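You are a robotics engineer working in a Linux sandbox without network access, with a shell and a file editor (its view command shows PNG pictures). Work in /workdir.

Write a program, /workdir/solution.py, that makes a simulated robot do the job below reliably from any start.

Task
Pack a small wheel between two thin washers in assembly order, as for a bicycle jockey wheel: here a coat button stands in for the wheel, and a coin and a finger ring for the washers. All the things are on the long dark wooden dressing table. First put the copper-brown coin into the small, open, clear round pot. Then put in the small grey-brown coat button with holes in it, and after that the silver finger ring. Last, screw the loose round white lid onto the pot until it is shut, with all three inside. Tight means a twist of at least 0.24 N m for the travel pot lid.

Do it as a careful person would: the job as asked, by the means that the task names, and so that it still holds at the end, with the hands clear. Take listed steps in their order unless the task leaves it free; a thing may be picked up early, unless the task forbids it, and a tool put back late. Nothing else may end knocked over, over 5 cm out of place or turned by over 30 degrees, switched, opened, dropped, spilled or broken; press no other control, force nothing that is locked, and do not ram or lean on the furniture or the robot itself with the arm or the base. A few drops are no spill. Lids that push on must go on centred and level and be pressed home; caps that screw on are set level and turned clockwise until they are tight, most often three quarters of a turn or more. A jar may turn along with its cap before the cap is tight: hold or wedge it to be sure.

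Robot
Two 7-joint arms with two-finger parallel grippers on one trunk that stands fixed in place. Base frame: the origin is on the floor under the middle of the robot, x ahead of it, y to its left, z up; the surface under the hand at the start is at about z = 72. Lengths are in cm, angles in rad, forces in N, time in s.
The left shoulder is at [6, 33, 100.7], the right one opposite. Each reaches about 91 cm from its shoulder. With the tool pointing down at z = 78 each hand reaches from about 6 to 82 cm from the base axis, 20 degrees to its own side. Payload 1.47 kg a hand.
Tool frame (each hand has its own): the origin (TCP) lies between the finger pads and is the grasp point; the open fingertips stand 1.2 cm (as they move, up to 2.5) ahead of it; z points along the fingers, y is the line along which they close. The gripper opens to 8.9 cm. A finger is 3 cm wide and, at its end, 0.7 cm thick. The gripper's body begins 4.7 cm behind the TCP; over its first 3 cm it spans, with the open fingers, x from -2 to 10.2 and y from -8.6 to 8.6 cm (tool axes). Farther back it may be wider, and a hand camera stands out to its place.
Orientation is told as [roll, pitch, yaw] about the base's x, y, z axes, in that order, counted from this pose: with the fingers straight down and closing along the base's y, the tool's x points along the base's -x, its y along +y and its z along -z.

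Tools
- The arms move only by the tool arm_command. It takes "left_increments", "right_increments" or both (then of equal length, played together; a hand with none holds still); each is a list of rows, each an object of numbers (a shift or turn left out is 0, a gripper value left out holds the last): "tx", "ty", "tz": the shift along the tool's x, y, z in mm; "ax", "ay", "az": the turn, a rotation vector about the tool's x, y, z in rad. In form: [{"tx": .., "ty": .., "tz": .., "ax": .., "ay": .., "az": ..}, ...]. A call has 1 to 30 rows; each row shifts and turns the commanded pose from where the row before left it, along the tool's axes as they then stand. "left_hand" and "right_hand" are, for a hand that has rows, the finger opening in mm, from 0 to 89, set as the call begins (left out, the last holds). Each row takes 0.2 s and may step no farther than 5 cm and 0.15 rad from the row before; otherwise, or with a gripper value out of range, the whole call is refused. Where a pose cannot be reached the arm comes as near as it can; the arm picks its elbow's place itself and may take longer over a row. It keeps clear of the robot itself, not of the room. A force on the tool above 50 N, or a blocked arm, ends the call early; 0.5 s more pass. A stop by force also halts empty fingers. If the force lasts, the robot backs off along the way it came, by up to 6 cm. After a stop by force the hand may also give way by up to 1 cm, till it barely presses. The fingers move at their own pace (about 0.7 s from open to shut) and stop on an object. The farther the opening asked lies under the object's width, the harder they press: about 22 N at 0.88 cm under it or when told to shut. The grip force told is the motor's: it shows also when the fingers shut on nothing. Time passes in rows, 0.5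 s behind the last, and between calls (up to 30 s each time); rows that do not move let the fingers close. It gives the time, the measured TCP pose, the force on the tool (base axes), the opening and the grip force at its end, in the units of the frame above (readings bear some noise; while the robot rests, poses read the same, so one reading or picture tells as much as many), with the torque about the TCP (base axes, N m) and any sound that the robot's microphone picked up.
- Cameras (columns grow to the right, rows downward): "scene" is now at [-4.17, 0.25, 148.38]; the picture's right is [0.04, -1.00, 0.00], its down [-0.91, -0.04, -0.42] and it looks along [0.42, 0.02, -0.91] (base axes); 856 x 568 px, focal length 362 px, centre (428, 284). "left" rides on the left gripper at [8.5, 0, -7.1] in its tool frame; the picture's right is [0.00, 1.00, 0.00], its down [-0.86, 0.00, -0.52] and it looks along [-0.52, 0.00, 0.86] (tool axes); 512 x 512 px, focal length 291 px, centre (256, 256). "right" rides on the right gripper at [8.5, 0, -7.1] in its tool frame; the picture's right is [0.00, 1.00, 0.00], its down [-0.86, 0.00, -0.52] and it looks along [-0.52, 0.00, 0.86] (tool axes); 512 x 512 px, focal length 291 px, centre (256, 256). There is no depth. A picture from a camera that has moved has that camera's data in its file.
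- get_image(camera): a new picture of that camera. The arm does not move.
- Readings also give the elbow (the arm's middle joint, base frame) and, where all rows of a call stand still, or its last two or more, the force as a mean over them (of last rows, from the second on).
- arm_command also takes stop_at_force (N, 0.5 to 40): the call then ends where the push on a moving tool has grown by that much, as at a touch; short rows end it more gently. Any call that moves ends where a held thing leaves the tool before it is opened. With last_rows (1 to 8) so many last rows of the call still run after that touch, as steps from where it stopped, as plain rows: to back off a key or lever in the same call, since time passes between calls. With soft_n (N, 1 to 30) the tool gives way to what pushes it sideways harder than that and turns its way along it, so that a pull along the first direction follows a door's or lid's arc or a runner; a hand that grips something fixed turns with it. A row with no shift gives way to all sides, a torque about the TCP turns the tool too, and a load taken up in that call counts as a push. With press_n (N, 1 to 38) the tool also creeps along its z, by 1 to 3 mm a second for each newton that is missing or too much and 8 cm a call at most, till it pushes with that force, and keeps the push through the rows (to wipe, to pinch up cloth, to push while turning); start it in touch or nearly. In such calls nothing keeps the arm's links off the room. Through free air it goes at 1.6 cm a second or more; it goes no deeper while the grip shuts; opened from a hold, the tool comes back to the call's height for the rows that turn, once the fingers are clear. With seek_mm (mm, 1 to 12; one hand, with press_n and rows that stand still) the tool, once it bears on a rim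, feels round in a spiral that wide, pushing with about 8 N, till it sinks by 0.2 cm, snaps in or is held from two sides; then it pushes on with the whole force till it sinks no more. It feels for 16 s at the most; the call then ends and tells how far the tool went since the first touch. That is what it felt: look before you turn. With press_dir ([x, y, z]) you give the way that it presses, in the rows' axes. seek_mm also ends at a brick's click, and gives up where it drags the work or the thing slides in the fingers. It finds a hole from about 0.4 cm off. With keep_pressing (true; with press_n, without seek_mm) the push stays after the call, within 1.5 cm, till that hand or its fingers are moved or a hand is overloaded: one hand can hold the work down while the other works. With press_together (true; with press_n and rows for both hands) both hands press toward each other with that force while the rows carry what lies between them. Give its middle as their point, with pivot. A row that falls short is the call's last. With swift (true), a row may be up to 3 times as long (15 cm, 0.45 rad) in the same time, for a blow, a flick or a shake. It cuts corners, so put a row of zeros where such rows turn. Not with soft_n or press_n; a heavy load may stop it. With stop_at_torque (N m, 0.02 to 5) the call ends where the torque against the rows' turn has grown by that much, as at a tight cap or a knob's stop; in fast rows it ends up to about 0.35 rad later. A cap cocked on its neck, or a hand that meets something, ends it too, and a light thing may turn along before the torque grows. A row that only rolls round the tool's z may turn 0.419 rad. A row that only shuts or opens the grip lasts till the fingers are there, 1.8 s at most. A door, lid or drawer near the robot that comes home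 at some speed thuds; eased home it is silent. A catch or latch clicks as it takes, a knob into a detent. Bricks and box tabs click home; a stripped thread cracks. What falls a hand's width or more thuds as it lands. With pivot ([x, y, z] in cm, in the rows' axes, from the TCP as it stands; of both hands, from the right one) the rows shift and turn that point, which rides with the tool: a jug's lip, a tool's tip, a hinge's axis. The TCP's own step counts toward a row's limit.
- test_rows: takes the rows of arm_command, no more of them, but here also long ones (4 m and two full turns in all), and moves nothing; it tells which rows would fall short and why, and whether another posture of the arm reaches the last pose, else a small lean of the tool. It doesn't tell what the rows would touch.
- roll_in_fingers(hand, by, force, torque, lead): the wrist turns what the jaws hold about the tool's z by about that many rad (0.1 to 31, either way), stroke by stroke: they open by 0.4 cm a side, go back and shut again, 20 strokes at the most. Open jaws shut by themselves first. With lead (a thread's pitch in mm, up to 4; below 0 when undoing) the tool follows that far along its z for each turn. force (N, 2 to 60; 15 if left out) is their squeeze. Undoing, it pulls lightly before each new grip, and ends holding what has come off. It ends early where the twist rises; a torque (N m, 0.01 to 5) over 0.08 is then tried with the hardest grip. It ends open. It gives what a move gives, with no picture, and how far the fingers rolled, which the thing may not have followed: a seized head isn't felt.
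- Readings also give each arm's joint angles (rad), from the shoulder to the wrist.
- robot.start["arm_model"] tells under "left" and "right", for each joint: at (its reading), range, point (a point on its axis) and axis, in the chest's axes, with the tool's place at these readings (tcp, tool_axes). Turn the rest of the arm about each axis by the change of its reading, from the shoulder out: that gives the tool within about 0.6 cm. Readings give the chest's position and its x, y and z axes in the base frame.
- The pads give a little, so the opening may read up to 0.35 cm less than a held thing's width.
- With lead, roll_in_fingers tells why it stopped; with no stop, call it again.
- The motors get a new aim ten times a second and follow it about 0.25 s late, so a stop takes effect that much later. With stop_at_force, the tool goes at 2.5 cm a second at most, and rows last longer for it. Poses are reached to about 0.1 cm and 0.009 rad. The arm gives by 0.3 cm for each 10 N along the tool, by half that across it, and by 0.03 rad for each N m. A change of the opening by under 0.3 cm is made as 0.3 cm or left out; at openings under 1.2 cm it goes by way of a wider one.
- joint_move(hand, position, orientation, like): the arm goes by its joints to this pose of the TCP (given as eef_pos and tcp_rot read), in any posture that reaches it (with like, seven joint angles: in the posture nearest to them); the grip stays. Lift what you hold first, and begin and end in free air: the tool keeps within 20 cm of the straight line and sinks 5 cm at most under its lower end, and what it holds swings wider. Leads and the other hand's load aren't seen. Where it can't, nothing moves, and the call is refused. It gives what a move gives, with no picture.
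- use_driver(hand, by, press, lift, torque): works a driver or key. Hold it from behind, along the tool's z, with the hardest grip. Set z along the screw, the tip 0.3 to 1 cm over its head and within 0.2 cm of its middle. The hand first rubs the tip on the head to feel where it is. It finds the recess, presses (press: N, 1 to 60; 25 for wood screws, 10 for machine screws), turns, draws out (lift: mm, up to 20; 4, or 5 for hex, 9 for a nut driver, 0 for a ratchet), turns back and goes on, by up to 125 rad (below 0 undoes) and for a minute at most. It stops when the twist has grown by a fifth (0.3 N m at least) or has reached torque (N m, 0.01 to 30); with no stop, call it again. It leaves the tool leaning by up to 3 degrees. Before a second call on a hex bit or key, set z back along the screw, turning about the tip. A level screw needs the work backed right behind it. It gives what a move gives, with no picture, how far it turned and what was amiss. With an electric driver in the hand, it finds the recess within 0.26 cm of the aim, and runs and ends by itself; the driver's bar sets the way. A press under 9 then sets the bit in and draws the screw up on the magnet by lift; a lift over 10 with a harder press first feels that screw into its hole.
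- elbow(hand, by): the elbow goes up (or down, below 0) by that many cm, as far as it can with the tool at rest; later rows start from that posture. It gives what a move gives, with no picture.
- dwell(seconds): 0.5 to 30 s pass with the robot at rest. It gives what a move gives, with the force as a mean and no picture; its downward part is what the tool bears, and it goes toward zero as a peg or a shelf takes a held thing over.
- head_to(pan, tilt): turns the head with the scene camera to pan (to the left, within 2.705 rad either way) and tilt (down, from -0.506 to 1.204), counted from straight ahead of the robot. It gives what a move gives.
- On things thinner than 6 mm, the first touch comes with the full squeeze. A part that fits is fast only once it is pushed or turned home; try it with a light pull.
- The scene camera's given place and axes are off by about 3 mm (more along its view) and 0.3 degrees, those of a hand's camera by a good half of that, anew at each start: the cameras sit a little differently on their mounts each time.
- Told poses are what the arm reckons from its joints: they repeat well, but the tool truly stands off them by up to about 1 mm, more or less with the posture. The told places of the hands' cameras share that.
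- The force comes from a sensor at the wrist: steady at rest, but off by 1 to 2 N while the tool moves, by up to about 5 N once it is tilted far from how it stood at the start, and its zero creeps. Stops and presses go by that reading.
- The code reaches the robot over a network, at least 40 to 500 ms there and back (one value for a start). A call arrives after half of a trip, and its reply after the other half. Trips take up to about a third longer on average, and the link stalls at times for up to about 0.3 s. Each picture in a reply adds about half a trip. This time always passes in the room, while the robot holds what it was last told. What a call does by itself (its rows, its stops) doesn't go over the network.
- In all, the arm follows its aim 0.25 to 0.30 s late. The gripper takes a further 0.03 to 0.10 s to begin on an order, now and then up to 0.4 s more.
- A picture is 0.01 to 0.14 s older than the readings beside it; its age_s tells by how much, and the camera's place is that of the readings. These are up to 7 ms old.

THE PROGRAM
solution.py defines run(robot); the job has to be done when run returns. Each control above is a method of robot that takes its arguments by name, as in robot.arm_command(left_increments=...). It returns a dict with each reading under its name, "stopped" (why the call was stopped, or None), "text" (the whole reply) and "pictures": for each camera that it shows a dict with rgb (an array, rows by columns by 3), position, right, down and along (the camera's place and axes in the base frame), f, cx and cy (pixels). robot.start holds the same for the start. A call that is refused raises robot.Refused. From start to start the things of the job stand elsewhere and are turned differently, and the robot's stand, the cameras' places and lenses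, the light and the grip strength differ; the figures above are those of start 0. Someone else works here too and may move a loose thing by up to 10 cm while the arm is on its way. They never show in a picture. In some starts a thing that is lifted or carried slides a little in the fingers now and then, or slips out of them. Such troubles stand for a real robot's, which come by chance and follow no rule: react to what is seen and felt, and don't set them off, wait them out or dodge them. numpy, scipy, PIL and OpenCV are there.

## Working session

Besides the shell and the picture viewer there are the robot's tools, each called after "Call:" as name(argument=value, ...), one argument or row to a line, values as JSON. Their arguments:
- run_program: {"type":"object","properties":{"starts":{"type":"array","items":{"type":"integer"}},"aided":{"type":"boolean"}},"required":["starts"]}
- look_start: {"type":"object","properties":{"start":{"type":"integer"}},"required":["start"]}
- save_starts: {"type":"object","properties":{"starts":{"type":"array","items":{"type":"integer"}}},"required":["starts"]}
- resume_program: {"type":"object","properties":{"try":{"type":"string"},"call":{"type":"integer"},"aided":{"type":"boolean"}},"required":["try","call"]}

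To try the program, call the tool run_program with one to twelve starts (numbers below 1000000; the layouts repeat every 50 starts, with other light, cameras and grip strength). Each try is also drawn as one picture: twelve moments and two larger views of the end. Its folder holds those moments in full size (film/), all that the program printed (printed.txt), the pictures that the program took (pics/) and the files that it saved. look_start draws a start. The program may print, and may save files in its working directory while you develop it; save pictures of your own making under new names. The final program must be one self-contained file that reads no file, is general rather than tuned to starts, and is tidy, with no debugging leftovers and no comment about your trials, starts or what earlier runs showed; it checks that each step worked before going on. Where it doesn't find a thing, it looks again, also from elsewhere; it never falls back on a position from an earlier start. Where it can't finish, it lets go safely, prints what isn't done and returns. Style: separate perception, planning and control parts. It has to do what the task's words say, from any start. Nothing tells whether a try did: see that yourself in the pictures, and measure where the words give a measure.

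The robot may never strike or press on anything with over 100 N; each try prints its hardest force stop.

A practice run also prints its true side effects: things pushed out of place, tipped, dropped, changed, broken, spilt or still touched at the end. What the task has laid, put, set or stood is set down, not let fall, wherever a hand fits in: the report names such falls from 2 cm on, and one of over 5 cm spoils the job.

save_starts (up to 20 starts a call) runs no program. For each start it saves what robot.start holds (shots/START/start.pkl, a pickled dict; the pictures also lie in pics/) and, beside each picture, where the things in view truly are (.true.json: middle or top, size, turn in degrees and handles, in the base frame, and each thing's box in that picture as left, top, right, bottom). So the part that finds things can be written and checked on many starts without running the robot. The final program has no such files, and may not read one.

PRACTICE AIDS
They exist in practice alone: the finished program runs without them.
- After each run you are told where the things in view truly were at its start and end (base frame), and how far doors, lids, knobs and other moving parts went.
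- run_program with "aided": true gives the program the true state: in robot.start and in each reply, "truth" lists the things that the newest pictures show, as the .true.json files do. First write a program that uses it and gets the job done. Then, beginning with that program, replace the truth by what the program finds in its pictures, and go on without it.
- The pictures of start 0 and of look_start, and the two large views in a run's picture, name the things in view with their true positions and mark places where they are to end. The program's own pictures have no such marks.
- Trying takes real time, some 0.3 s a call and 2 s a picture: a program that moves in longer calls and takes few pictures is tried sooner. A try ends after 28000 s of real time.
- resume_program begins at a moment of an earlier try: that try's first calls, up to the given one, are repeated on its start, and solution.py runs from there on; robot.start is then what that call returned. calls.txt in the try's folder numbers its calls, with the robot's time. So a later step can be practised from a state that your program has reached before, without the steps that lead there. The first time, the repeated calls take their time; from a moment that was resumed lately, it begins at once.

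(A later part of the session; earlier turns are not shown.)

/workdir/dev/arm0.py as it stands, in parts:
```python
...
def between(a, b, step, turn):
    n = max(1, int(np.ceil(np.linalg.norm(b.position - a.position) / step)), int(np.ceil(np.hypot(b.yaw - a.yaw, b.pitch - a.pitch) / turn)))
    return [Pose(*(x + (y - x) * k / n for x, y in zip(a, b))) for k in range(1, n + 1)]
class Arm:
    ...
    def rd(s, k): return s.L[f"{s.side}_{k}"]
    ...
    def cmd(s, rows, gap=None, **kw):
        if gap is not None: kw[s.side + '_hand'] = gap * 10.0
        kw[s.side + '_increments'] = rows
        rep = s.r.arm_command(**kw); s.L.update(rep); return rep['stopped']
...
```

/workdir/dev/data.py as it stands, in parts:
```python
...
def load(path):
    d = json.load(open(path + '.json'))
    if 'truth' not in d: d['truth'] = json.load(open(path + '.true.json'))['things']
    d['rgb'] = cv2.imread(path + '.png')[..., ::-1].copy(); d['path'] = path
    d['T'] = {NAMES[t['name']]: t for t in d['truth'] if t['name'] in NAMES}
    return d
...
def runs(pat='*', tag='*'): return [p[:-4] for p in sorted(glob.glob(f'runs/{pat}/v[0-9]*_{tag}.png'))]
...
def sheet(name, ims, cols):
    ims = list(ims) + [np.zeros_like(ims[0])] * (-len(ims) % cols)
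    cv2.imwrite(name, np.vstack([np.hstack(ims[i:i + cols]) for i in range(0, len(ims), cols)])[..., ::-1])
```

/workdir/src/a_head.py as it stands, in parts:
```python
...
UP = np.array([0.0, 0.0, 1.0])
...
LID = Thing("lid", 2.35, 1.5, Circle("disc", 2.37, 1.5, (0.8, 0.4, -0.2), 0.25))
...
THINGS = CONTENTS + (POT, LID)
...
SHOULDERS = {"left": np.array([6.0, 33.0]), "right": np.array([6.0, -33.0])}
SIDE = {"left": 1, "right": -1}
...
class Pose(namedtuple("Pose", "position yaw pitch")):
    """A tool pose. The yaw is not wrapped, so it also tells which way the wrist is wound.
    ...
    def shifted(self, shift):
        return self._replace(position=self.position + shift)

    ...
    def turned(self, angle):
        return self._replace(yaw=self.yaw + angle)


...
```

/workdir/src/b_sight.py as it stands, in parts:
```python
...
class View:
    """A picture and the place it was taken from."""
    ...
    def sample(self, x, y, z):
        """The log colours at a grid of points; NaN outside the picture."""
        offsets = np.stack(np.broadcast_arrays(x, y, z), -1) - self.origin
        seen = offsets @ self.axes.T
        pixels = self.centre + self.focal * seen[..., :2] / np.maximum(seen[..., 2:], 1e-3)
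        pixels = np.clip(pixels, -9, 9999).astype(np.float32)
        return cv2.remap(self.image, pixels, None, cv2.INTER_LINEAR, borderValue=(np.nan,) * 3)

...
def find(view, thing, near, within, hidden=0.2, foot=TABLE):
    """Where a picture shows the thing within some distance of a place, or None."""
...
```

View /tmp/m.png

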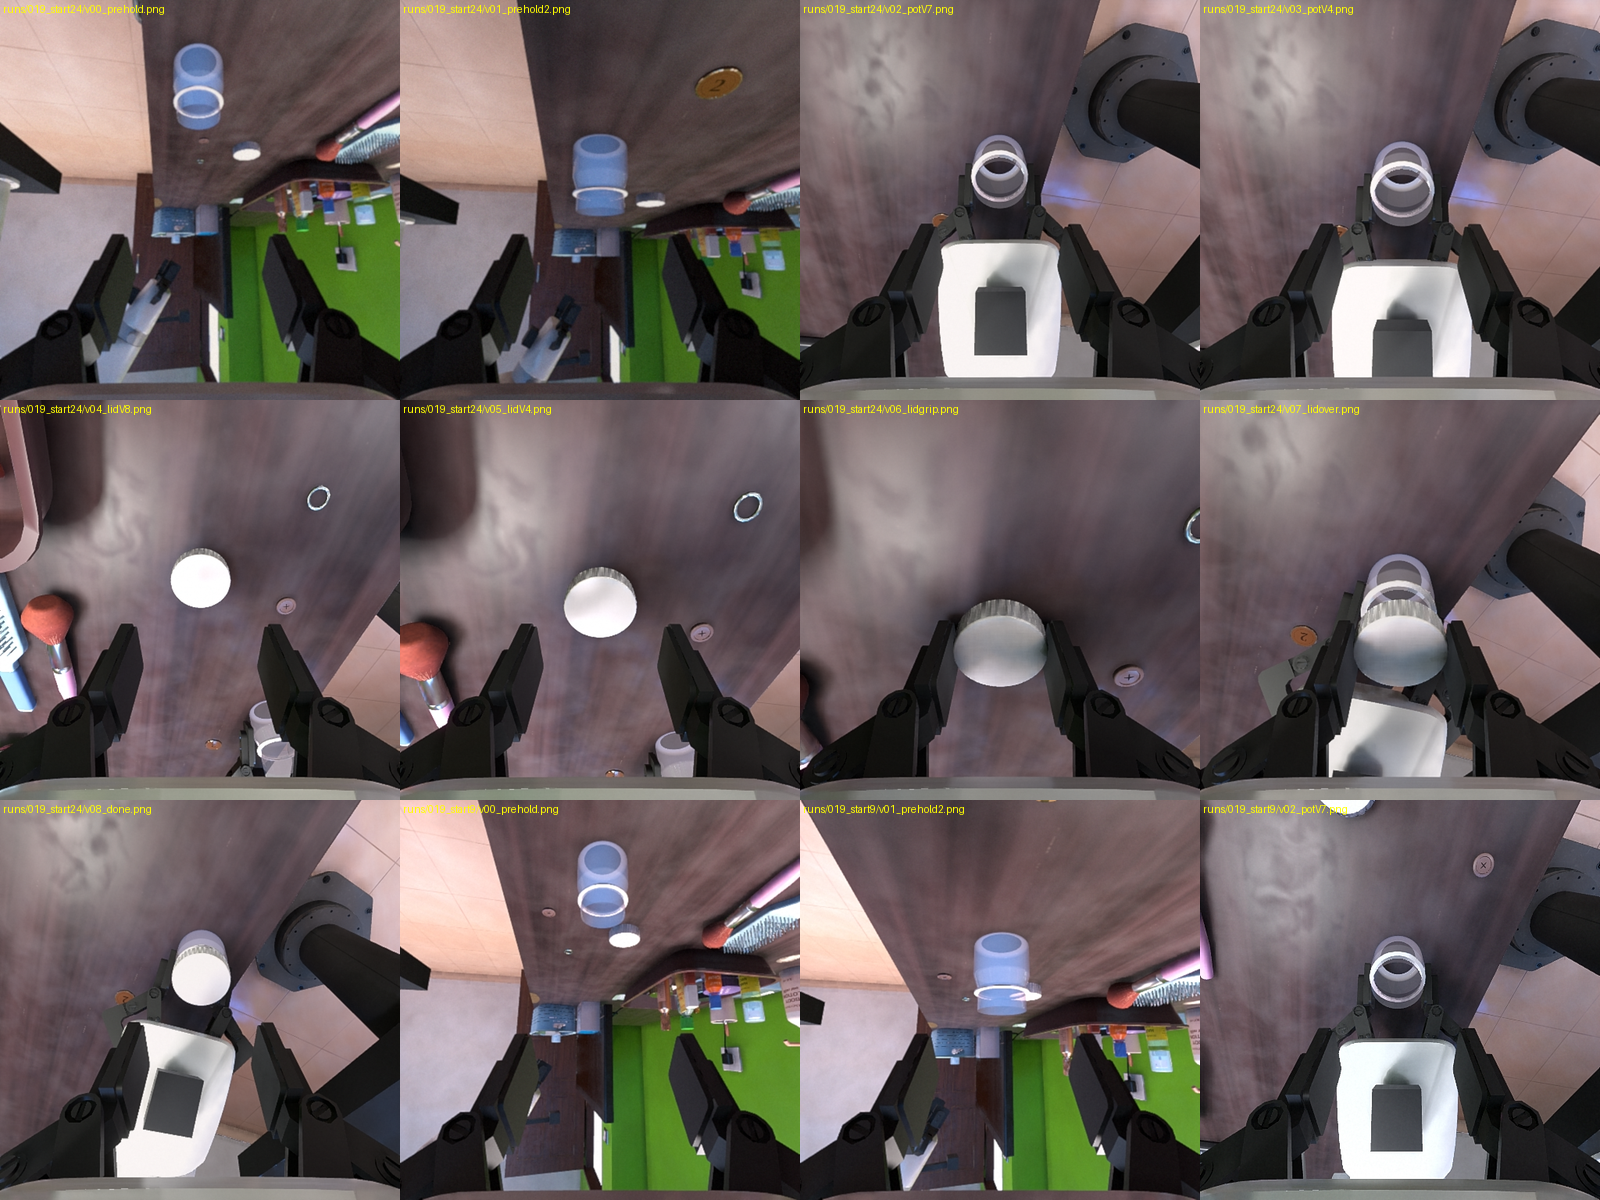

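```bash
cd /workdir && cat > dev/x6.py <<'EOF'
def run(robot):
    L = dict(robot.start); a = Arm(robot, L, 'right')
    def phi(a, xy): d = xy[:2] - SHOULDERS[a.side]; return np.arctan2(d[1], d[0])
    def jm(a, P, like=None):
        s = SIDE[a.side]; f = phi(a, P.position)
        like = like or [-s * f, 0.5, 0, 2.2, 0, 1 - 2 * P.pitch, s * (P.yaw - f) - np.pi]
        rpy = Rotation.from_matrix(P.axes @ np.diag([-1., 1, -1])).as_euler('xyz')
        L.update(robot.joint_move(hand=a.side, position=P.position.tolist(), orientation=rpy.tolist(), like=[float(x) for x in like])); a.wound = P.yaw
    C = [Pose(np.array([50., -22, 90]), -2.9, 0.8)]
    def show(t): q = a.pose; print(t, (q.position - C[0].position).round(2), round(q.yaw - C[0].yaw, 3), round(q.pitch - C[0].pitch, 3), a.rd('contact_force'), str(L.get('stopped'))[:20])
    def go(d, step=4., dy=0, **kw):
        G = C[0].shifted(np.array(d, float)).turned(dy); p, A = C[0].position, C[0].axes; out = []
        for q in between(C[0], G, step, .14):
            t = A.T @ (q.position - p) * 10; r = Rotation.from_matrix(A.T @ q.axes).as_rotvec()
            out.append(dict(zip(('tx', 'ty', 'tz', 'ax', 'ay', 'az'), map(float, (*t, *r))))); p, A = q.position, q.axes
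        a.cmd(out, **kw); C[0] = G; a.wound = G.yaw; show(f'{d} {step} {dy}')
    jm(a, C[0]); show('jm'); go([0, 0, 0]); go([0, 0, 0])
    for d, s, dy in (([0, 12, 0], 4, 0), ([0, -12, 0], 4, 0), ([0, 12, 0], 2, .5), ([0, -12, 0], 2, -.5), ([-8, 0, 0], 2, 0), ([8, 0, 0], 2, 0), ([0, 0, -8], 2, 0)):
        go(d, s, dy); go([0, 0, 0])
    go([0, 0, -1.5], 2); go([0, 0, 0]); go([0, 0, -.5], .1)
    for d in (.03, .03, .03, .06, -.03, -.03, -.06, -.1, .1, .2, -.2): go([0, d, 0])
    go([0, 0, -.5], .1, stop_at_force=3); go([0, 0, 0]); go([0, 0, 8], 2); print(L['text'][-300:])
EOF
cat src/a_head.py dev/arm0.py dev/x6.py > solution.py
```

```text
(no output)
```

Call:
run_program(
  starts=[24],
)

```text
start 24: the program ran to its end; ended at 41 s after 34 calls; force stops 0; side effects: none; picture: runs/020_start24/film.png
truly, at the start (base frame, cm): coin middle [53.5, 13.2, 72.1], turned 11.0 degrees; travel pot middle [48.2, 4.2, 75.1], turned 6.0 degrees; coat button middle [51.8, -11.4, 72.2], turned 156.0 degrees; finger ring middle [52.8, -20.4, 72.1], turned -65.0 degrees; travel pot lid middle [60.0, -13.0, 72.7], turned -90.0 degrees; toner cap middle [73.8, -26.6, 84.4], turned -40.0 degrees; coral lip tint cap middle [75.0, -18.7, 80.4], turned -78.0 degrees; powder brush middle [72.3, -1.7, 73.2], turned -32.0 degrees; toner bottle middle [73.8, -26.6, 79.0], turned -40.0 degrees
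truly, at the end (base frame, cm): coin middle [53.5, 13.2, 72.1], turned 11.0 degrees; travel pot middle [48.2, 4.2, 75.1], turned 6.0 degrees; coat button middle [51.8, -11.4, 72.2], turned 156.0 degrees; finger ring middle [52.8, -20.4, 72.1], turned -65.0 degrees; travel pot lid middle [60.0, -13.0, 72.7], turned -90.0 degrees; toner cap middle [73.8, -26.6, 84.4], turned -40.0 degrees; toner bottle middle [73.8, -26.6, 79.0], turned -40.0 degrees; coral lip tint cap middle [75.0, -18.7, 80.4], turned -78.0 degrees; coral lip tint middle [75.0, -18.7, 75.8], turned -78.0 degrees; sun cream tube middle [76.2, -23.1, 77.9], turned 105.0 degrees; eye cream jar lid middle [75.6, -31.3, 76.2], turned -90.0 degrees; sun cream tube cap middle [76.2, -23.1, 73.3], turned 105.0 degrees; eye cream jar middle [75.6, -31.3, 74.5], turned -90.0 degrees; violet perfume cap middle [79.0, -26.3, 78.8], turned -40.0 degrees; serum cap middle [80.7, -19.3, 81.0], turned -160.0 degrees; violet perfume middle [79.0, -26.3, 75.9], turned -40.0 degrees
-0.05  0.02] 0.002 -0.001 [0.6, -0.5, -0.1] None
[0, 0, 0] 4.0 0 [-0.02 -0.04  0.03] 0.002 -0.001 [0.4, -0.5, -0.3] None
[0, -12, 0] 4 0 [-0.01  0.    0.01] 0.0 -0.001 [0.3, -0.3, -0.4] None
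[0, 0, 0] 4.0 0 [-0.01  0.    0.02] 0.002 -0.001 [0.3, -0.3, -0.2] None
[0, 12, 0] 2 0.5 [-0.03 -0.01  0.  ] 0.001 -0.004 [0.5, -0.4, -0.6] None
[0, 0, 0] 4.0 0 [ 0.   -0.01  0.01] 0.001 -0.004 [0.5, -0.4, -0.4] None
[0, -12, 0] 2 -0.5 [-0.08  0.04  0.02] 0.004 0.0 [0.3, -0.2, -0.4] None
[0, 0, 0] 4.0 0 [-0.04  0.05  0.  ] 0.003 0.001 [0.4, -0.4, -0.2] None
[-8, 0, 0] 2 0 [ 0.   -0.03  0.02] 0.003 0.001 [0.4, -0.4, -0.4] None
[0, 0, 0] 4.0 0 [ 0.05 -0.01  0.03] 0.003 0.001 [0.5, -0.4, -0.2] None
[8, 0, 0] 2 0 [ 0.05 -0.01 -0.04] 0.005 -0.001 [0.3, -0.3, -0.3] None
[0, 0, 0] 4.0 0 [ 0.   -0.04 -0.04] 0.003 0.001 [0.3, -0.3, -0.4] None
[0, 0, -8] 2 0 [-0.06  0.07  0.04] 0.003 0.001 [0.4, -0.3, -0.2] None
[0, 0, 0] 4.0 0 [-0.06  0.03  0.05] 0.003 0.001 [0.4, -0.5, -0.2] None
[0, 0, -1.5] 2 0 [0.02 0.01 0.04] 0.003 0.001 [0.2, -0.2, -0.1] None
[0, 0, 0] 4.0 0 [0.01 0.   0.06] 0.003 0.001 [0.1, -0.2, -0.1] None
[0, 0, -0.5] 0.1 0 [0.04 0.02 0.02] 0.003 0.001 [0.4, -0.5, 0.0] None
[0, 0.03, 0] 4.0 0 [ 0.04 -0.01  0.03] 0.003 0.001 [0.4, -0.5, 0.0] None
[0, 0.03, 0] 4.0 0 [ 0.03 -0.04  0.03] 0.003 0.001 [0.4, -0.5, 0.0] None
[0, 0.03, 0] 4.0 0 [0.05 0.03 0.02] 0.003 0.001 [0.4, -0.4, -0.2] None
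[0, 0.06, 0] 4.0 0 [ 0.05 -0.04  0.02] 0.003 0.001 [0.5, -0.4, -0.1] None
[0, -0.03, 0] 4.0 0 [ 0.05 -0.01  0.02] 0.003 0.001 [0.4, -0.6, -0.1] None
[0, -0.03, 0] 4.0 0 [0.05 0.03 0.02] 0.003 0.001 [0.4, -0.5, -0.2] None
[0, -0.06, 0] 4.0 0 [ 0.02 -0.04  0.05] 0.003 0.001 [0.4, -0.5, -0.3] None
[0, -0.1, 0] 4.0 0 [ 0.01 -0.03  0.04] 0.003 0.001 [0.6, -0.6, -0.3] None
[0, 0.1, 0] 4.0 0 [ 0.06 -0.03  0.03] 0.003 0.001 [0.6, -0.5, -0.3] None
[0, 0.2, 0] 4.0 0 [-0.04  0.01  0.04] 0.003 0.001 [0.3, -0.5, 0.1] None
[0, -0.2, 0] 4.0 0 [ 0.03 -0.04  0.02] 0.003 0.001 [0.3, -0.4, 0.0] None
[0, 0, -0.5] 0.1 0 [-0.01 -0.04 -0.02] 0.003 0.0 [0.3, -0.6, -0.3] None
[0, 0, 0] 4.0 0 [ 0.   -0.03 -0.01] 0.003 0.001 [0.6, -0.6, -0.1] None
[0, 0, 8] 2 0 [-0.03  0.   -0.03] 0.003 -0.001 [0.3, -0.3, -0.3] None
joint angles: [0.379, 0.005, -0.136, 2.855, -0.012, -0.518, 0.01]
right_elbow: [11.21, -31.69, 129.99]
right joints allow a turn about the tool's z of: [2.967, -2.967]
chest position: [-0.01, 0.0, 100.72]
chest axes: [[1.0, 0.0, 0.0], [0.0, 1.0, 0.0], [0.0, 0.0, 1.0]]
head pan, tilt: [-0.173, 1.122]
```

```bash
cd /workdir
cat > dev/ev4.py <<'EOF'
import sys; sys.path.insert(0,'dev')
from data import *
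exec(open('src/a_head.py').read()+open('src/b_sight.py').read())
ims=[]
for p in runs('018*','low_ring')+runs('018*','high_coin')[:4]+runs('019*','lidV8')+runs('018*','lidV')[:2]:
    d=load(p); v=View(d); A=np.array(d['axes']); t=np.array(d['tcp']); g=d['gap']/2
    row=[]
    for s in (-1,1):
        y=s*(g+.35)+np.linspace(-1.5,1.5,180); z=np.linspace(3.5,-.5,240)
        P=t+A[:,0]*1.5+y[None,:,None]*A[:,1]+z[:,None,None]*A[:,2]
        im=np.clip((np.nan_to_num(v.sample(P[...,0],P[...,1],P[...,2]))-3)*110,0,255).astype('u1').copy()
        tip=np.interp(2*g,[0,2.4,4.7,6,8.9],[2.43,2.52,2.33,2.08,1.21])
        for yy in (s*g,s*(g+.67)):
            cv2.circle(im,(int((yy-y[0])*60),int((3.5-tip)*60)),1,(255,0,0),-1)
        row.append(im)
    ims.append(np.hstack(row))
sheet('/tmp/m.png',ims,4)
EOF
python3 dev/ev4.py; python3 dev/ev3.py
```

```text
start50 3 [-0.13  0.1  -0.25] 0.013 coin (-0.15,-0.06) (+0.11,+0.05) | mid -0.06 -> +0.04
start50 2 [-0.02 -0.    0.13] 0.01 button (+0.14,+0.03) (+0.06,+0.03) | ring (+0.16,+0.05) (+0.08,+0.05) | mid +0.05 -> +0.04 | lid (+0.31,+0.07) (+0.26,+0.07)
start51 3 [ 0.06 -0.17  0.29] 0.014 coin (+0.22,+0.08) (-0.03,-0.09) | mid +0.06 -> -0.10
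start51 2 [ 0.   0.  -0.3] 0.015 button (-0.22,-0.19) (-0.01,-0.19) | ring (-0.24,-0.25) (-0.03,-0.25) | mid -0.16 -> -0.16 | lid (-0.05,-0.22) (+0.10,-0.22)
start57 3 [-0.08 -0.06 -0.01] 0.004 coin (+0.01,+0.24) (+0.06,+0.18) | mid +0.12 -> +0.06
start57 2 [-0.    0.   -0.02] 0.001 button (+0.05,+0.12) (+0.06,+0.12) | ring (+0.01,+0.12) (+0.03,+0.12) | mid +0.07 -> +0.07 | lid (-0.13,+0.10) (-0.12,+0.09)
start58 3 [-0.2  -0.07 -0.1 ] 0.01 coin (-0.24,+0.19) (-0.02,+0.13) | mid +0.11 -> +0.04
start58 2 [-0.    0.    0.05] 0.003 button (+0.00,+0.02) (-0.04,+0.02) | ring (-0.04,-0.02) (-0.08,-0.02) | mid +0.06 -> +0.06 | lid (-0.06,-0.01) (-0.09,-0.02)
start60 3 [-0.15 -0.03  0.04] 0.037 coin (+0.02,-0.09) (+0.10,-0.12) | mid -0.08 -> -0.11
start60 2 [-0.06 -0.   -0.13] 0.034 button (-0.13,-0.25) (+0.00,-0.25) | ring (-0.08,-0.30) (+0.05,-0.30) | mid -0.21 -> -0.21 | lid (-0.12,-0.30) (+0.01,-0.30)
start67 3 [-0.11 -0.03  0.15] 0.007 coin (+0.17,+0.05) (+0.14,+0.01) | mid +0.08 -> +0.05
start67 2 [ 0.08 -0.    0.1 ] 0.04 button (-0.13,-0.33) (-0.25,-0.33) | ring (-0.15,-0.38) (-0.27,-0.38) | mid -0.18 -> -0.18 | lid (-0.14,-0.17) (-0.27,-0.16)
start75 3 [-0.18 -0.17 -0.07] 0.021 coin (-0.20,+0.13) (-0.03,-0.04) | mid +0.10 -> -0.07
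start75 2 [-0.05 -0.    0.01] 0.019 button (+0.04,-0.07) (+0.08,-0.07) | ring (-0.02,-0.11) (+0.01,-0.11) | mid -0.04 -> -0.04 | lid (-0.18,-0.09) (-0.13,-0.09)
start79 3 [-0.14  0.06 -0.03] 0.007 coin (-0.10,-0.07) (+0.02,-0.01) | mid -0.05 -> +0.01
start79 2 [-0.01 -0.    0.22] 0.016 button (+0.12,+0.08) (-0.02,+0.08) | ring (+0.07,+0.01) (-0.07,+0.01) | mid +0.04 -> +0.04 | lid (-0.10,+0.03) (-0.20,+0.02)
```

View /tmp/m.png

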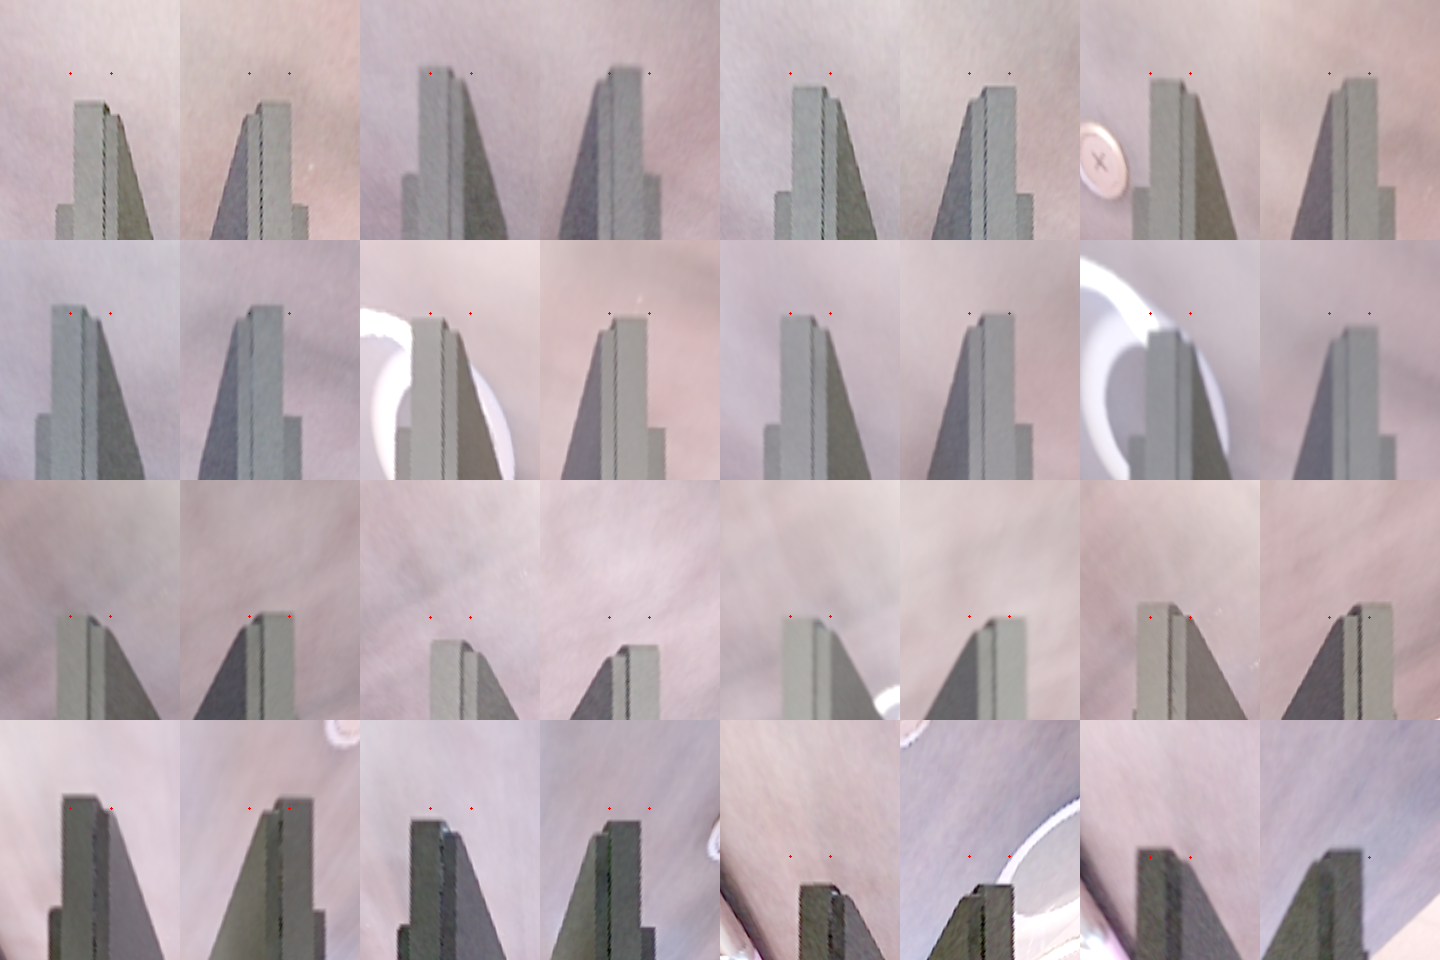

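```bash
cd /workdir && cat > dev/ev5.py <<'EOF'
import sys; sys.path.insert(0,'dev')
from data import *
exec(open('src/a_head.py').read()+open('src/b_sight.py').read())
np.set_printoptions(precision=2,suppress=True,linewidth=200)
TH={t.name:t for t in THINGS}
def corners(v,t,A,gap):
    tip=np.interp(gap,[0,2.4,4.7,6,7,8.9],[2.43,2.52,2.33,2.08,1.83,1.21]); steps=np.arange(-60,41)*.02; out=[]
    for s in (-1,1):
        c=np.array([1.5,s*(gap/2+.67),tip])
        P=t+(c+steps[:,None,None]*[0,s,0]+steps[None,:,None]*[0,0,1])@A.T
        im=np.exp(np.nan_to_num(v.sample(P[...,0],P[...,1],P[...,2])[...,0]))
        a=cv2.blur(ndimage.gaussian_filter(im,2.5,order=(1,0)),(20,1),anchor=(19,0))
        b=cv2.blur(ndimage.gaussian_filter(im,2.5,order=(0,1)),(1,16),anchor=(0,15))
        R=(np.clip(a,0,None)*np.clip(b,0,None))[20:,20:]/cv2.blur(im,(16,16),anchor=(15,15))[20:,20:]**2
        i,j=np.unravel_index(R.argmax(),R.shape); 
        i=20+i; j=20+j
        out.append((c,c+[0,s*steps[i],steps[j]]))
    return np.array(out)
def offs(d):
    v=View(d); A=np.array(d['axes']); t=np.array(d['tcp']); C=corners(v,t,A,d['gap']); cam=A.T@(v.origin-t)
    o2=(C[:,0]-C[:,1]).mean(0); s=(C[1,1,1]-C[0,1,1])/(C[1,0,1]-C[0,0,1])
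    o3=C[:,0].mean(0)-(C[:,1].mean(0)-cam)/s-cam
    return o2,o3,C
E=[]
for r in sorted(glob.glob('runs/018*'))+sorted(glob.glob('runs/019*')):
    r=r[5:]
    for side in ('left','right'):
        o=[]; e=[]
        for p in runs(r):
            d=load(p)
            if d['side']!=side or any(k in p for k in('cal','hold','grip','over','potV','done')): continue
            o2,o3,C=offs(d); A=np.array(d['axes']); o.append(f"{d['gap']:.0f}:{o2[1]:+.2f},{o2[2]:+.2f},w{(C[1,1,1]-C[0,1,1]-C[1,0,1]+C[0,0,1]):+.2f}")
            tag=p.split('_',2)[2]
            if 'low' in tag or 'lidV' in tag:
                t=TH[tag[4:] if 'low' in tag else 'lid']; c=np.array(d['T'][t.name]['centre']); fw=np.cross(A[:,1],UP)[:2]
                f=[find(View(d,A@k),t,c,2) for k in (np.zeros(3),o2,o3)]
                if all(x is not None for x in f): E.append([[(x-c[:2])@fw,(x-c[:2])@A[:2,1]] for x in f]+[[t is LID,0]]); 
        if o: print(r[4:],side,' '.join(o))
E=np.array(E)
for k in (0,1): m=E[:,3,0]==k; print(m.sum(),E[m,:3].mean(0).ravel(),E[m,:3].std(0).ravel())
EOF
python3 dev/ev5.py
```

```text
start50 left 9:-0.19,-0.08,w-0.14 9:+0.08,+0.00,w-0.64 5:+0.06,-0.10,w+0.16
start50 right 9:-0.02,+0.47,w-0.96 9:-0.03,+0.48,w-0.98 5:-0.04,+0.46,w-0.04 9:-0.02,+0.44,w-0.96 5:-0.04,+0.47,w-0.04 9:-0.12,+0.48,w-0.08
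start51 left 9:-0.06,+0.45,w+0.16 9:-0.09,+0.46,w-0.78 5:-0.07,+0.57,w+0.06
start51 right 9:+0.12,-0.19,w+0.16 9:-0.15,-0.16,w-0.30 5:+0.14,-0.07,w+0.04 9:+0.14,-0.14,w-0.76 5:+0.16,-0.11,w+0.08 9:+0.17,-0.13,w+0.10
start57 left 9:-0.25,-0.13,w-0.78 9:-0.08,+0.06,w-0.52 5:-0.13,+0.08,w+0.18
start57 right 9:-0.30,+0.21,w-0.32 9:-0.08,+0.21,w-0.76 5:-0.05,+0.28,w+0.06 9:-0.04,+0.21,w-0.76 5:-0.07,+0.21,w+0.10 9:-0.15,+0.05,w+0.26
start58 left 9:-0.09,-0.21,w-0.30 9:-0.09,-0.17,w-0.38 5:-0.11,-0.22,w+0.34
start58 right 9:-0.31,+0.09,w-0.14 9:-0.03,+0.14,w-0.66 5:-0.05,+0.15,w+0.14 9:+0.20,+0.11,w-0.16 5:-0.06,+0.09,w+0.16 9:-0.03,+0.04,w+0.34
start60 left 9:+0.07,+0.09,w-0.34 9:+0.12,+0.05,w-0.32 5:+0.08,+0.05,w+0.36
start60 right 9:-0.03,-0.15,w-0.06 9:-0.01,-0.11,w-0.06 5:+0.24,-0.19,w+0.24 9:+0.27,-0.13,w-0.54 5:+0.21,-0.14,w+0.22 9:+0.25,-0.09,w+0.30
start67 left 9:-0.07,+0.35,w-0.66 9:-0.11,+0.38,w-0.66 5:-0.08,+0.36,w+0.16
start67 right 9:+0.20,+0.12,w-0.48 9:+0.20,+0.13,w-0.52 5:+0.02,+0.14,w+0.76 9:+0.17,+0.13,w-0.50 5:+0.18,+0.07,w+0.28 9:+0.15,+0.15,w+0.38
start75 left 9:-0.41,-0.16,w+0.14 9:-0.12,-0.12,w-0.40 5:-0.10,-0.17,w+0.32
start75 right 9:-0.19,+0.11,w-0.14 9:-0.23,-0.01,w-0.02 5:+0.05,+0.19,w+0.14 9:+0.04,+0.09,w-0.56 5:+0.04,+0.02,w+0.24 9:+0.07,+0.03,w+0.38
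start79 left 9:-0.22,+0.03,w+0.04 9:+0.06,+0.05,w-0.44 5:+0.05,-0.03,w+0.30
start79 right 9:-0.08,+0.28,w+0.32 9:+0.32,+0.50,w-0.44 5:-0.03,+0.29,w+0.18 9:-0.31,+0.28,w-0.10 5:-0.04,+0.25,w+0.20 9:-0.07,+0.21,w+0.42
start24 right 6:-0.13,-0.18,w+0.54 6:-0.13,-0.22,w+0.54
start9 right 6:+0.24,+0.21,w+0.20 6:+0.20,+0.19,w+0.16
23 [-0.04 -0.04 -0.11 -0.03 -0.16 -0.02] [0.13 0.17 0.07 0.09 0.07 0.09]
12 [-0.08 -0.05 -0.11 -0.02 -0.04 -0.02] [0.13 0.14 0.08 0.05 0.06 0.05]
```

```bash
cd /workdir && sed -i 's#/cv2.blur(im,(16,16),anchor=(15,15))\[20:,20:\]\*\*2##' dev/ev5.py && python3 dev/ev5.py
```

```text
start50 left 9:-0.19,-0.08,w-0.14 9:-0.16,-0.03,w-0.16 5:+0.05,-0.10,w+0.18
start50 right 9:-0.26,+0.44,w-0.48 9:-0.26,+0.45,w-0.52 5:-0.04,+0.46,w-0.04 9:-0.25,+0.42,w-0.50 5:-0.05,+0.46,w-0.02 9:-0.11,+0.46,w-0.06
start51 left 9:-0.06,+0.44,w+0.16 9:-0.09,+0.45,w-0.78 5:-0.06,+0.57,w+0.08
start51 right 9:+0.13,-0.20,w+0.18 9:-0.15,-0.17,w-0.30 5:+0.13,-0.09,w+0.06 9:+0.14,-0.15,w-0.76 5:+0.16,-0.12,w+0.08 9:+0.17,-0.15,w+0.14
start57 left 9:-0.49,-0.17,w-0.30 9:-0.31,+0.03,w-0.06 5:-0.13,+0.08,w+0.18
start57 right 9:-0.30,+0.20,w-0.32 9:+0.17,+0.18,w-0.26 5:-0.05,+0.27,w+0.06 9:-0.28,+0.19,w-0.28 5:-0.07,+0.21,w+0.10 9:-0.14,+0.04,w+0.28
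start58 left 9:-0.34,-0.24,w+0.20 9:-0.09,-0.19,w-0.38 5:-0.11,-0.24,w+0.34
start58 right 9:-0.31,+0.09,w-0.14 9:-0.03,+0.13,w-0.66 5:-0.05,+0.13,w+0.14 9:+0.20,+0.11,w-0.16 5:-0.06,+0.07,w+0.16 9:-0.03,+0.02,w+0.38
start60 left 9:+0.07,+0.09,w-0.34 9:+0.12,+0.04,w-0.32 5:+0.08,+0.04,w+0.36
start60 right 9:+0.21,-0.18,w+0.42 9:-0.02,-0.12,w-0.08 5:+0.24,-0.19,w+0.24 9:+0.02,-0.17,w-0.04 5:+0.21,-0.14,w+0.22 9:+0.25,-0.11,w+0.34
start67 left 9:-0.07,+0.35,w-0.66 9:-0.11,+0.37,w-0.66 5:-0.08,+0.36,w+0.16
start67 right 9:+0.44,+0.08,w+0.00 9:-0.05,+0.09,w-0.02 5:+0.01,+0.13,w+0.78 9:+0.16,+0.13,w-0.52 5:+0.18,+0.07,w+0.28 9:+0.15,+0.14,w+0.38
start75 left 9:-0.41,-0.17,w+0.14 9:-0.12,-0.12,w-0.40 5:-0.11,-0.18,w+0.34
start75 right 9:-0.19,+0.11,w-0.14 9:+0.01,-0.04,w+0.46 5:+0.04,+0.18,w+0.16 9:-0.20,+0.06,w-0.08 5:+0.04,+0.01,w+0.28 9:+0.06,+0.01,w+0.40
start79 left 9:+0.02,-0.01,w+0.52 9:-0.18,+0.02,w+0.04 5:+0.05,-0.03,w+0.34
start79 right 9:-0.08,+0.27,w+0.36 9:-0.08,+0.25,w+0.40 5:-0.03,+0.28,w+0.18 9:-0.31,+0.26,w-0.10 5:-0.05,+0.23,w+0.22 9:-0.07,+0.20,w+0.42
start24 right 6:-0.13,-0.20,w+0.54 6:-0.13,-0.24,w+0.58
start9 right 6:+0.24,+0.19,w+0.20 6:+0.20,+0.18,w+0.16
23 [-0.04 -0.04 -0.1  -0.03 -0.16 -0.03] [0.13 0.17 0.07 0.09 0.07 0.09]
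12 [-0.08 -0.05 -0.1  -0.01 -0.03 -0.01] [0.13 0.14 0.08 0.05 0.07 0.04]
```

```bash
cd /workdir
cat dev/ik.py; python3 -c "
import pickle,numpy as np
d=pickle.load(open('shots/0/start.pkl','rb'))
m=d['arm_model']['right']
print(type(m), m.keys() if isinstance(m,dict) else len(m))
print(m)
print([k for k in d])
"; grep -h -i -B3 -A3 "left the tool\|lost" runs/01[0-7]*/printed.txt | cut -c1-220 | head -60
```

```text
import pickle, numpy as np, sys
sys.path.insert(0,'src')
from a_head import *
from scipy.optimize import least_squares
M=pickle.load(open('shots/0/start.pkl','rb'))['arm_model']
def fk(side,q):
    m=M[side]; p=np.array(m['tcp'],float); A=np.array(m['tool_axes']).T
    for i in range(6,-1,-1):
        R=Rotation.from_rotvec(np.array(m['axis'][i])*(q[i]-m['at'][i])).as_matrix(); c=np.array(m['point'][i])
        p=c+R@(p-c); A=R@A
    return p+[0,0,100.7],A
def ik(side,P,q0):
    def f(x):
        q=np.insert(x,2,q0[2]); p,A=fk(side,q)
        return np.r_[(p-P.position)/30,Rotation.from_matrix(A.T@P.axes).as_rotvec()]
    r=least_squares(f,np.delete(q0,2)); return np.insert(r.x,2,q0[2]).round(2),round(r.cost,5)
if __name__=='__main__':
  for side in ('left','right'):
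    s=SIDE[side]
    for xy in ([46,18*s],[58,-10*s],[54,14*s]):
        d=np.array(xy)-SHOULDERS[side]; phi=np.arctan2(d[1],d[0])
        for z,dy,pitch in ((84,0,0.8),(74,0,0.8),(74,0.5,.8),(74,-0.5,.8),(74,1.2,.8),(94,0,0.55),(85,0,0),(85,1,0),(85,-2.5,0)):
            P=Pose(point(xy,z),phi+s*(np.pi+dy),pitch)
            print(side,xy,z,dy,pitch,round(phi,2),*ik(side,P,np.array([-s*phi,.5,0,2,0,1-2*pitch,dy])))
  for xy in ([46,-10],[54,5],[70,27]):
    for hy in (-.6,-1,-1.3,-1.57):
      for p in (.7,.9):
        print('hold',xy,hy,p,*ik('left',Pose(point(xy,75),hy+2*np.pi,-p),np.array([0,.5,0,2,1,.5,1.])))
<class 'dict'> dict_keys(['at', 'range', 'point', 'axis', 'slides', 'tcp', 'tool_axes'])
{'at': [1.33413, -0.69412, -0.721, 2.05792, -0.4379, 1.6345, -2.43037], 'range': [[-3.05433, 3.05433], [-2.02458, 2.05949], [-3.05433, 3.05433], [-0.05236, 3.15905], [-3.05433, 3.05433], [-1.65806, 3.10669], [-3.05433, 3.05433]], 'point': [[6.0, -33.0, 0.0], [6.0, -33.0, 0.0], [1.6, -51.22, 22.52], [5.68, -49.09, 25.04], [33.4, -29.6, 34.27], [33.4, -29.6, 34.27], [39.18, -24.65, 24.58]], 'axis': [[0.0, 0.0, 1.0], [-0.9721, 0.2345, 0.0], [-0.15, -0.6219, 0.7686], [-0.6112, 0.6694, 0.4223], [0.757, 0.6502, 0.0648], [-0.6516, 0.7586, -0.0008], [0.0015, 0.0001, -1.0]], 'slides': [False, False, False, False, False, False, False], 'tcp': [39.2, -24.65, 9.6], 'tool_axes': [[-1.0, 0.0015, -0.0015], [0.0015, 1.0, 0.0001], [0.0015, 0.0001, -1.0]]}
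['stopped', 'text', 'time', 'left_eef_pos', 'left_tcp_rot', 'left_contact_force', 'left_moment', 'left_finger_gap', 'left_grasp_force', 'left_joint angles', 'left_elbow', 'right_eef_pos', 'right_tcp_rot', 'right_contact_force', 'right_moment', 'right_finger_gap', 'right_grasp_force', 'right_joint angles', 'right_elbow', 'chest position', 'chest axes', 'head pan, tilt', 'pictures', 'arm_model']
back [47.38, 1.31, 79.85] [0.002, -0.007, 1.869] F [0.2, 1.4, 2.6] M -0.04 -0.12 5.4 pot [47.3, 1.2, 75.1] -175.0 0 lid [65.3, -21.1, 74.4] 136.0 90 None
turn 3 [48.43, 1.44, 80.69] [-0.021, -0.021, 1.171] F [3.2, -1.5, 6.3] M 0.04 -0.18 0.0 pot [46.6, 1.0, 75.1] -176.0 0 lid [65.3, -21.1, 74.4] 136.0 90 None
back [48.08, 1.66, 80.53] [-0.017, -0.01, 1.873] F [-0.5, 2.3, 3.8] M -0.07 -0.12 5.32 pot [46.7, 0.9, 75.1] -176.0 1 lid [65.3, -21.1, 74.4] 136.0 90 None
turn 4 [48.16, 1.43, 80.67] [-0.026, -0.011, 1.805] F [-0.1, 0.0, 0.8] M 0.0 -0.16 0.0 pot [46.7, 1.1, 75.1] -176.0 0 lid [65.3, -21.1, 74.4] 136.0 90 stopped in row 3 (right hand): the held thing left the tool; the comm
dwell [48.18, 1.48, 80.68] [-0.028, -0.01, 1.805] F [0.3, 0.0, 0.2] M 0.0 -0.16 0.0 pot [46.8, 1.1, 75.1] -176.0 0 lid [65.3, -21.1, 74.4] 136.0 90 None
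end [47.3, 1.33, 89.38] [-0.028, -0.01, 1.805] F [0.1, 0.0, -0.1] M -0.01 -0.15 5.29 pot [46.8, 1.1, 75.1] -175.0 0 lid [65.3, -21.1, 74.4] 136.0 90 None
--
jm 3.8 0.05 [0.55, 0.197, -0.038, 2.51, -0.051, -0.363, 0.042] None
[0.63, 0.684, -0.12, 2.402, -0.063, -0.745, 0.108]
   ! move right 0.08 stopped in row 7 (right hand): the held thing left the tool; the commanded pose is now the measured one 7 2.4 [0.463, 0.391, -0.14, 2.648, -0.267, -0.703, 0.108]
a 0.0 180 -> [0. 0. 0.] 180
b 1.72 179 -> [0. 0. 0.] 179
--
a 1.75 0 -> [-0.1  0.1  5.8] 0
b 1.75 179 -> [ 0.8 -1.3  0. ] 0
c 1.79 0 -> [-0.2  0.   0. ] 0
   ! move right 0.93 stopped in row 4 (right hand): the held thing left the tool; the commanded pose is now the measured one 5 1.5 [0.33, 0.48, 0.236, 2.522, 0.143, -0.654, -0.183]
d 0.0 0 -> [-0.3 -0.1  0. ] 0
e 1.79 0 -> [0.  0.1 5.8] 0
   ! move right 2.0 stopped in row 3 (right hand): the held thing left the tool; the commanded pose is now the measured one 4 1.3 [0.307, 0.524, 0.258, 2.515, 0.152, -0.693, -0.206]
a 0.0 0 -> [0.  0.1 5.8] 0
b 0.0 180 -> [6.3 3.  0. ] 180
c 1.75 180 -> [-17.8  -0.1 -72. ] 0
```

```bash
cd /workdir && for f in runs/01[0-7]_start3/printed.txt runs/017_start35/printed.txt; do echo == $f; head -22 $f | cut -c1-190; done; head -5 runs/016_start3/calls.txt
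```

```text
== runs/010_start3/printed.txt
BAD p0.65 dx+0.06 press0.0 f0.2 rel9 dz0.05 (1.51, 16.3) t0 moved 0.8
OK  p0.55 dx-0.17 press0.12 f2.8 rel18 dz-0.01 (1.51, 18.3) t0 moved 0.1
BAD p0.55 dx+0.20 press0.0 f0.6 rel3 dz0.00 (1.33, 0.0) t0 moved 1.3
BAD p0.45 dx+0.19 press0.12 f2.7 rel39 dz0.00 (1.27, 0.1) t0 moved 0.6
OK  p0.65 dx+0.07 press0.0 f0.2 rel9 dz0.01 (1.56, 16.6) t0 moved 0.0
OK  p0.65 dx+0.12 press0.12 f3.0 rel35 dz0.01 (1.56, 16.8) t0 moved 0.1
BAD p0.45 dx+0.36 press0.12 f2.9 rel19 dz0.00 (1.27, 0.6) t0 moved 0.4
OK  p0.45 dx+0.16 press0.12 f2.9 rel42 dz0.00 (1.33, 0.6) t0 moved 0.4
BAD p0.55 dx+0.05 press0.0 f0.0 rel7 dz0.10 (1.27, 0.1) t0 moved 0.9
OK  p0.65 dx+0.18 press0.0 f0.7 rel37 dz0.01 (1.56, 16.2) t0 moved 0.0
OK  p0.45 dx+0.31 press0.12 f3.1 rel25 dz0.01 (1.51, 16.4) t0 moved 0.1
OK  p0.65 dx+0.29 press0.12 f3.1 rel17 dz-0.01 (1.51, 18.5) t0 moved 0.1
BAD p0.55 dx-0.20 press0.0 f0.5 rel6 dz-0.01 (1.33, 0.0) t0 moved 0.7
BAD p0.55 dx+0.22 press0.0 f0.5 rel4 dz0.00 (1.33, 0.1) t0 moved 0.3
OK  p0.45 dx-0.07 press0.12 f2.9 rel21 dz0.00 (1.51, 18.4) t0 moved 0.1
OK  p0.45 dx-0.12 press0.0 f0.6 rel12 dz0.05 (1.51, 16.3) t1 moved 0.1
BAD p0.45 dx-0.08 press0.12 f3.0 rel42 dz0.21 (1.27, 0.1) t0 moved 0.2
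BAD p0.65 dx-0.10 press0.12 f2.8 rel3 dz0.02 (1.27, 0.1) t0 moved 0.7
OK  p0.45 dx+0.01 press0.0 f0.5 rel0 dz0.04 (1.64, 17.1) t0 moved 0.0
OK  p0.65 dx+0.17 press0.0 f0.3 rel23 dz0.01 (1.51, 18.6) t1 moved 0.1
OK  p0.65 dx+0.30 press0.0 f0.4 rel17 dz0.00 (1.51, 18.4) t1 moved 0.0
BAD p0.45 dx+0.23 press0.0 f0.4 rel13 dz0.00 (1.27, 0.7) t0 moved 1.1
== runs/011_start3/printed.txt
OK  O p0.95 dx+0.12 dy-0.03 z0.01 rel45 dz0.00 (1.64, 17.1) t1 moved 0.1
OK  O p0.95 dx+0.06 dy0.07 z-0.00 rel44 dz-0.01 (1.64, 16.6) t1 moved 0.0
BAD O p0.95 dx+0.27 dy-0.03 z-0.00 rel41 dz0.01 (1.25, 0.0) t0 moved 1.5
BAD O p0.95 dx-0.05 dy-0.00 z0.01 rel6 dz-0.01 (1.33, 0.1) t0 moved 1.0
BAD O p0.95 dx+0.22 dy0.04 z0.02 rel43 dz0.00 (1.27, 0.1) t0 moved 1.9
OK  O p0.95 dx+0.15 dy-0.05 z-0.01 rel41 dz0.00 (1.64, 16.9) t1 moved 0.0
OK  O p0.95 dx+0.23 dy0.05 z0.01 rel41 dz0.00 (1.64, 17.1) t1 moved 0.1
BAD O p0.95 dx-0.05 dy0.02 z0.02 rel40 dz-0.01 (1.33, 0.0) t0 moved 0.4
BAD O p0.95 dx-0.04 dy-0.04 z0.01 rel2 dz0.01 (1.25, 0.0) t0 moved 0.7
BAD O p0.95 dx+0.35 dy0.07 z0.01 rel44 dz-0.01 (1.35, 0.0) t0 moved 0.8
OK  O p0.95 dx+0.13 dy0.06 z-0.01 rel39 dz0.00 (1.56, 17.5) t1 moved 0.0
OK  O p0.95 dx+0.08 dy-0.01 z0.01 rel4 dz0.00 (1.64, 17.2) t1 moved 0.1
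OK  O p1.15 dx+0.34 dy0.04 z0.00 rel38 dz0.01 (1.61, 18.1) t1 moved 0.0
OK  O p1.15 dx+0.36 dy-0.03 z0.02 rel6 dz0.00 (1.64, 18.1) t0 moved 0.0
OK  O p1.15 dx+0.25 dy0.05 z0.00 rel3 dz0.03 (1.64, 17.2) t0 moved 0.0
BAD O p1.15 dx-0.02 dy0.07 z0.01 rel2 dz-0.01 (1.25, 0.1) t0 moved 0.6
OK  O p1.15 dx+0.20 dy0.04 z0.02 rel1 dz0.01 (1.64, 16.8) t1 moved 0.0
OK  O p1.15 dx+0.18 dy0.03 z0.02 rel1 dz0.00 (1.64, 17.2) t0 moved 0.1
BAD O p1.15 dx-0.10 dy0.05 z-0.00 rel39 dz0.00 (1.27, 0.0) t0 moved 0.6
OK  O p1.15 dx-0.03 dy0.07 z-0.01 rel5 dz-0.01 (1.27, 0.8) t0 moved 0.4
OK  O p1.15 dx+0.04 dy-0.00 z-0.00 rel39 dz0.00 (1.56, 16.6) t0 moved 0.0
OK  O p1.15 dx+0.18 dy-0.01 z-0.01 rel43 dz0.00 (1.64, 17.5) t1 moved 0.0
== runs/016_start3/printed.txt
jm 3.8 0.05 [0.55, 0.197, -0.038, 2.51, -0.051, -0.363, 0.042] None
[0.63, 0.684, -0.12, 2.402, -0.063, -0.745, 0.108]
   ! move right 0.08 stopped in row 7 (right hand): the held thing left the tool; the commanded pose is now the measured one 7 2.4 [0.463, 0.391, -0.14, 2.648, -0.267, -0.703, 0.108]
a 0.0 180 -> [0. 0. 0.] 180
b 1.72 179 -> [0. 0. 0.] 179
== runs/017_start35/printed.txt
jm 3.5 0.09 [0.349, 0.246, 0.312, 2.442, 0.291, -0.346, -0.283] None
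   ! move right 0.22 None 4 1.7 [0.405, 0.698, 0.23, 2.344, 0.154, -0.703, -0.232]
a 1.75 0 -> [-0.1  0.1  5.8] 0
b 1.75 179 -> [ 0.8 -1.3  0. ] 0
c 1.79 0 -> [-0.2  0.   0. ] 0
   ! move right 0.93 stopped in row 4 (right hand): the held thing left the tool; the commanded pose is now the measured one 5 1.5 [0.33, 0.48, 0.236, 2.522, 0.143, -0.654, -0.183]
d 0.0 0 -> [-0.3 -0.1  0. ] 0
e 1.79 0 -> [0.  0.1 5.8] 0
   ! move right 2.0 stopped in row 3 (right hand): the held thing left the tool; the commanded pose is now the measured one 4 1.3 [0.307, 0.524, 0.258, 2.515, 0.152, -0.693, -0.206]
a 0.0 0 -> [0.  0.1 5.8] 0
b 0.0 180 -> [6.3 3.  0. ] 180
c 1.75 180 -> [-17.8  -0.1 -72. ] 0
1 3.8 s joint_move
2 4.2 s get_image
3 6.1 s arm_command
4 8.4 s arm_command
5 9.6 s arm_command
```

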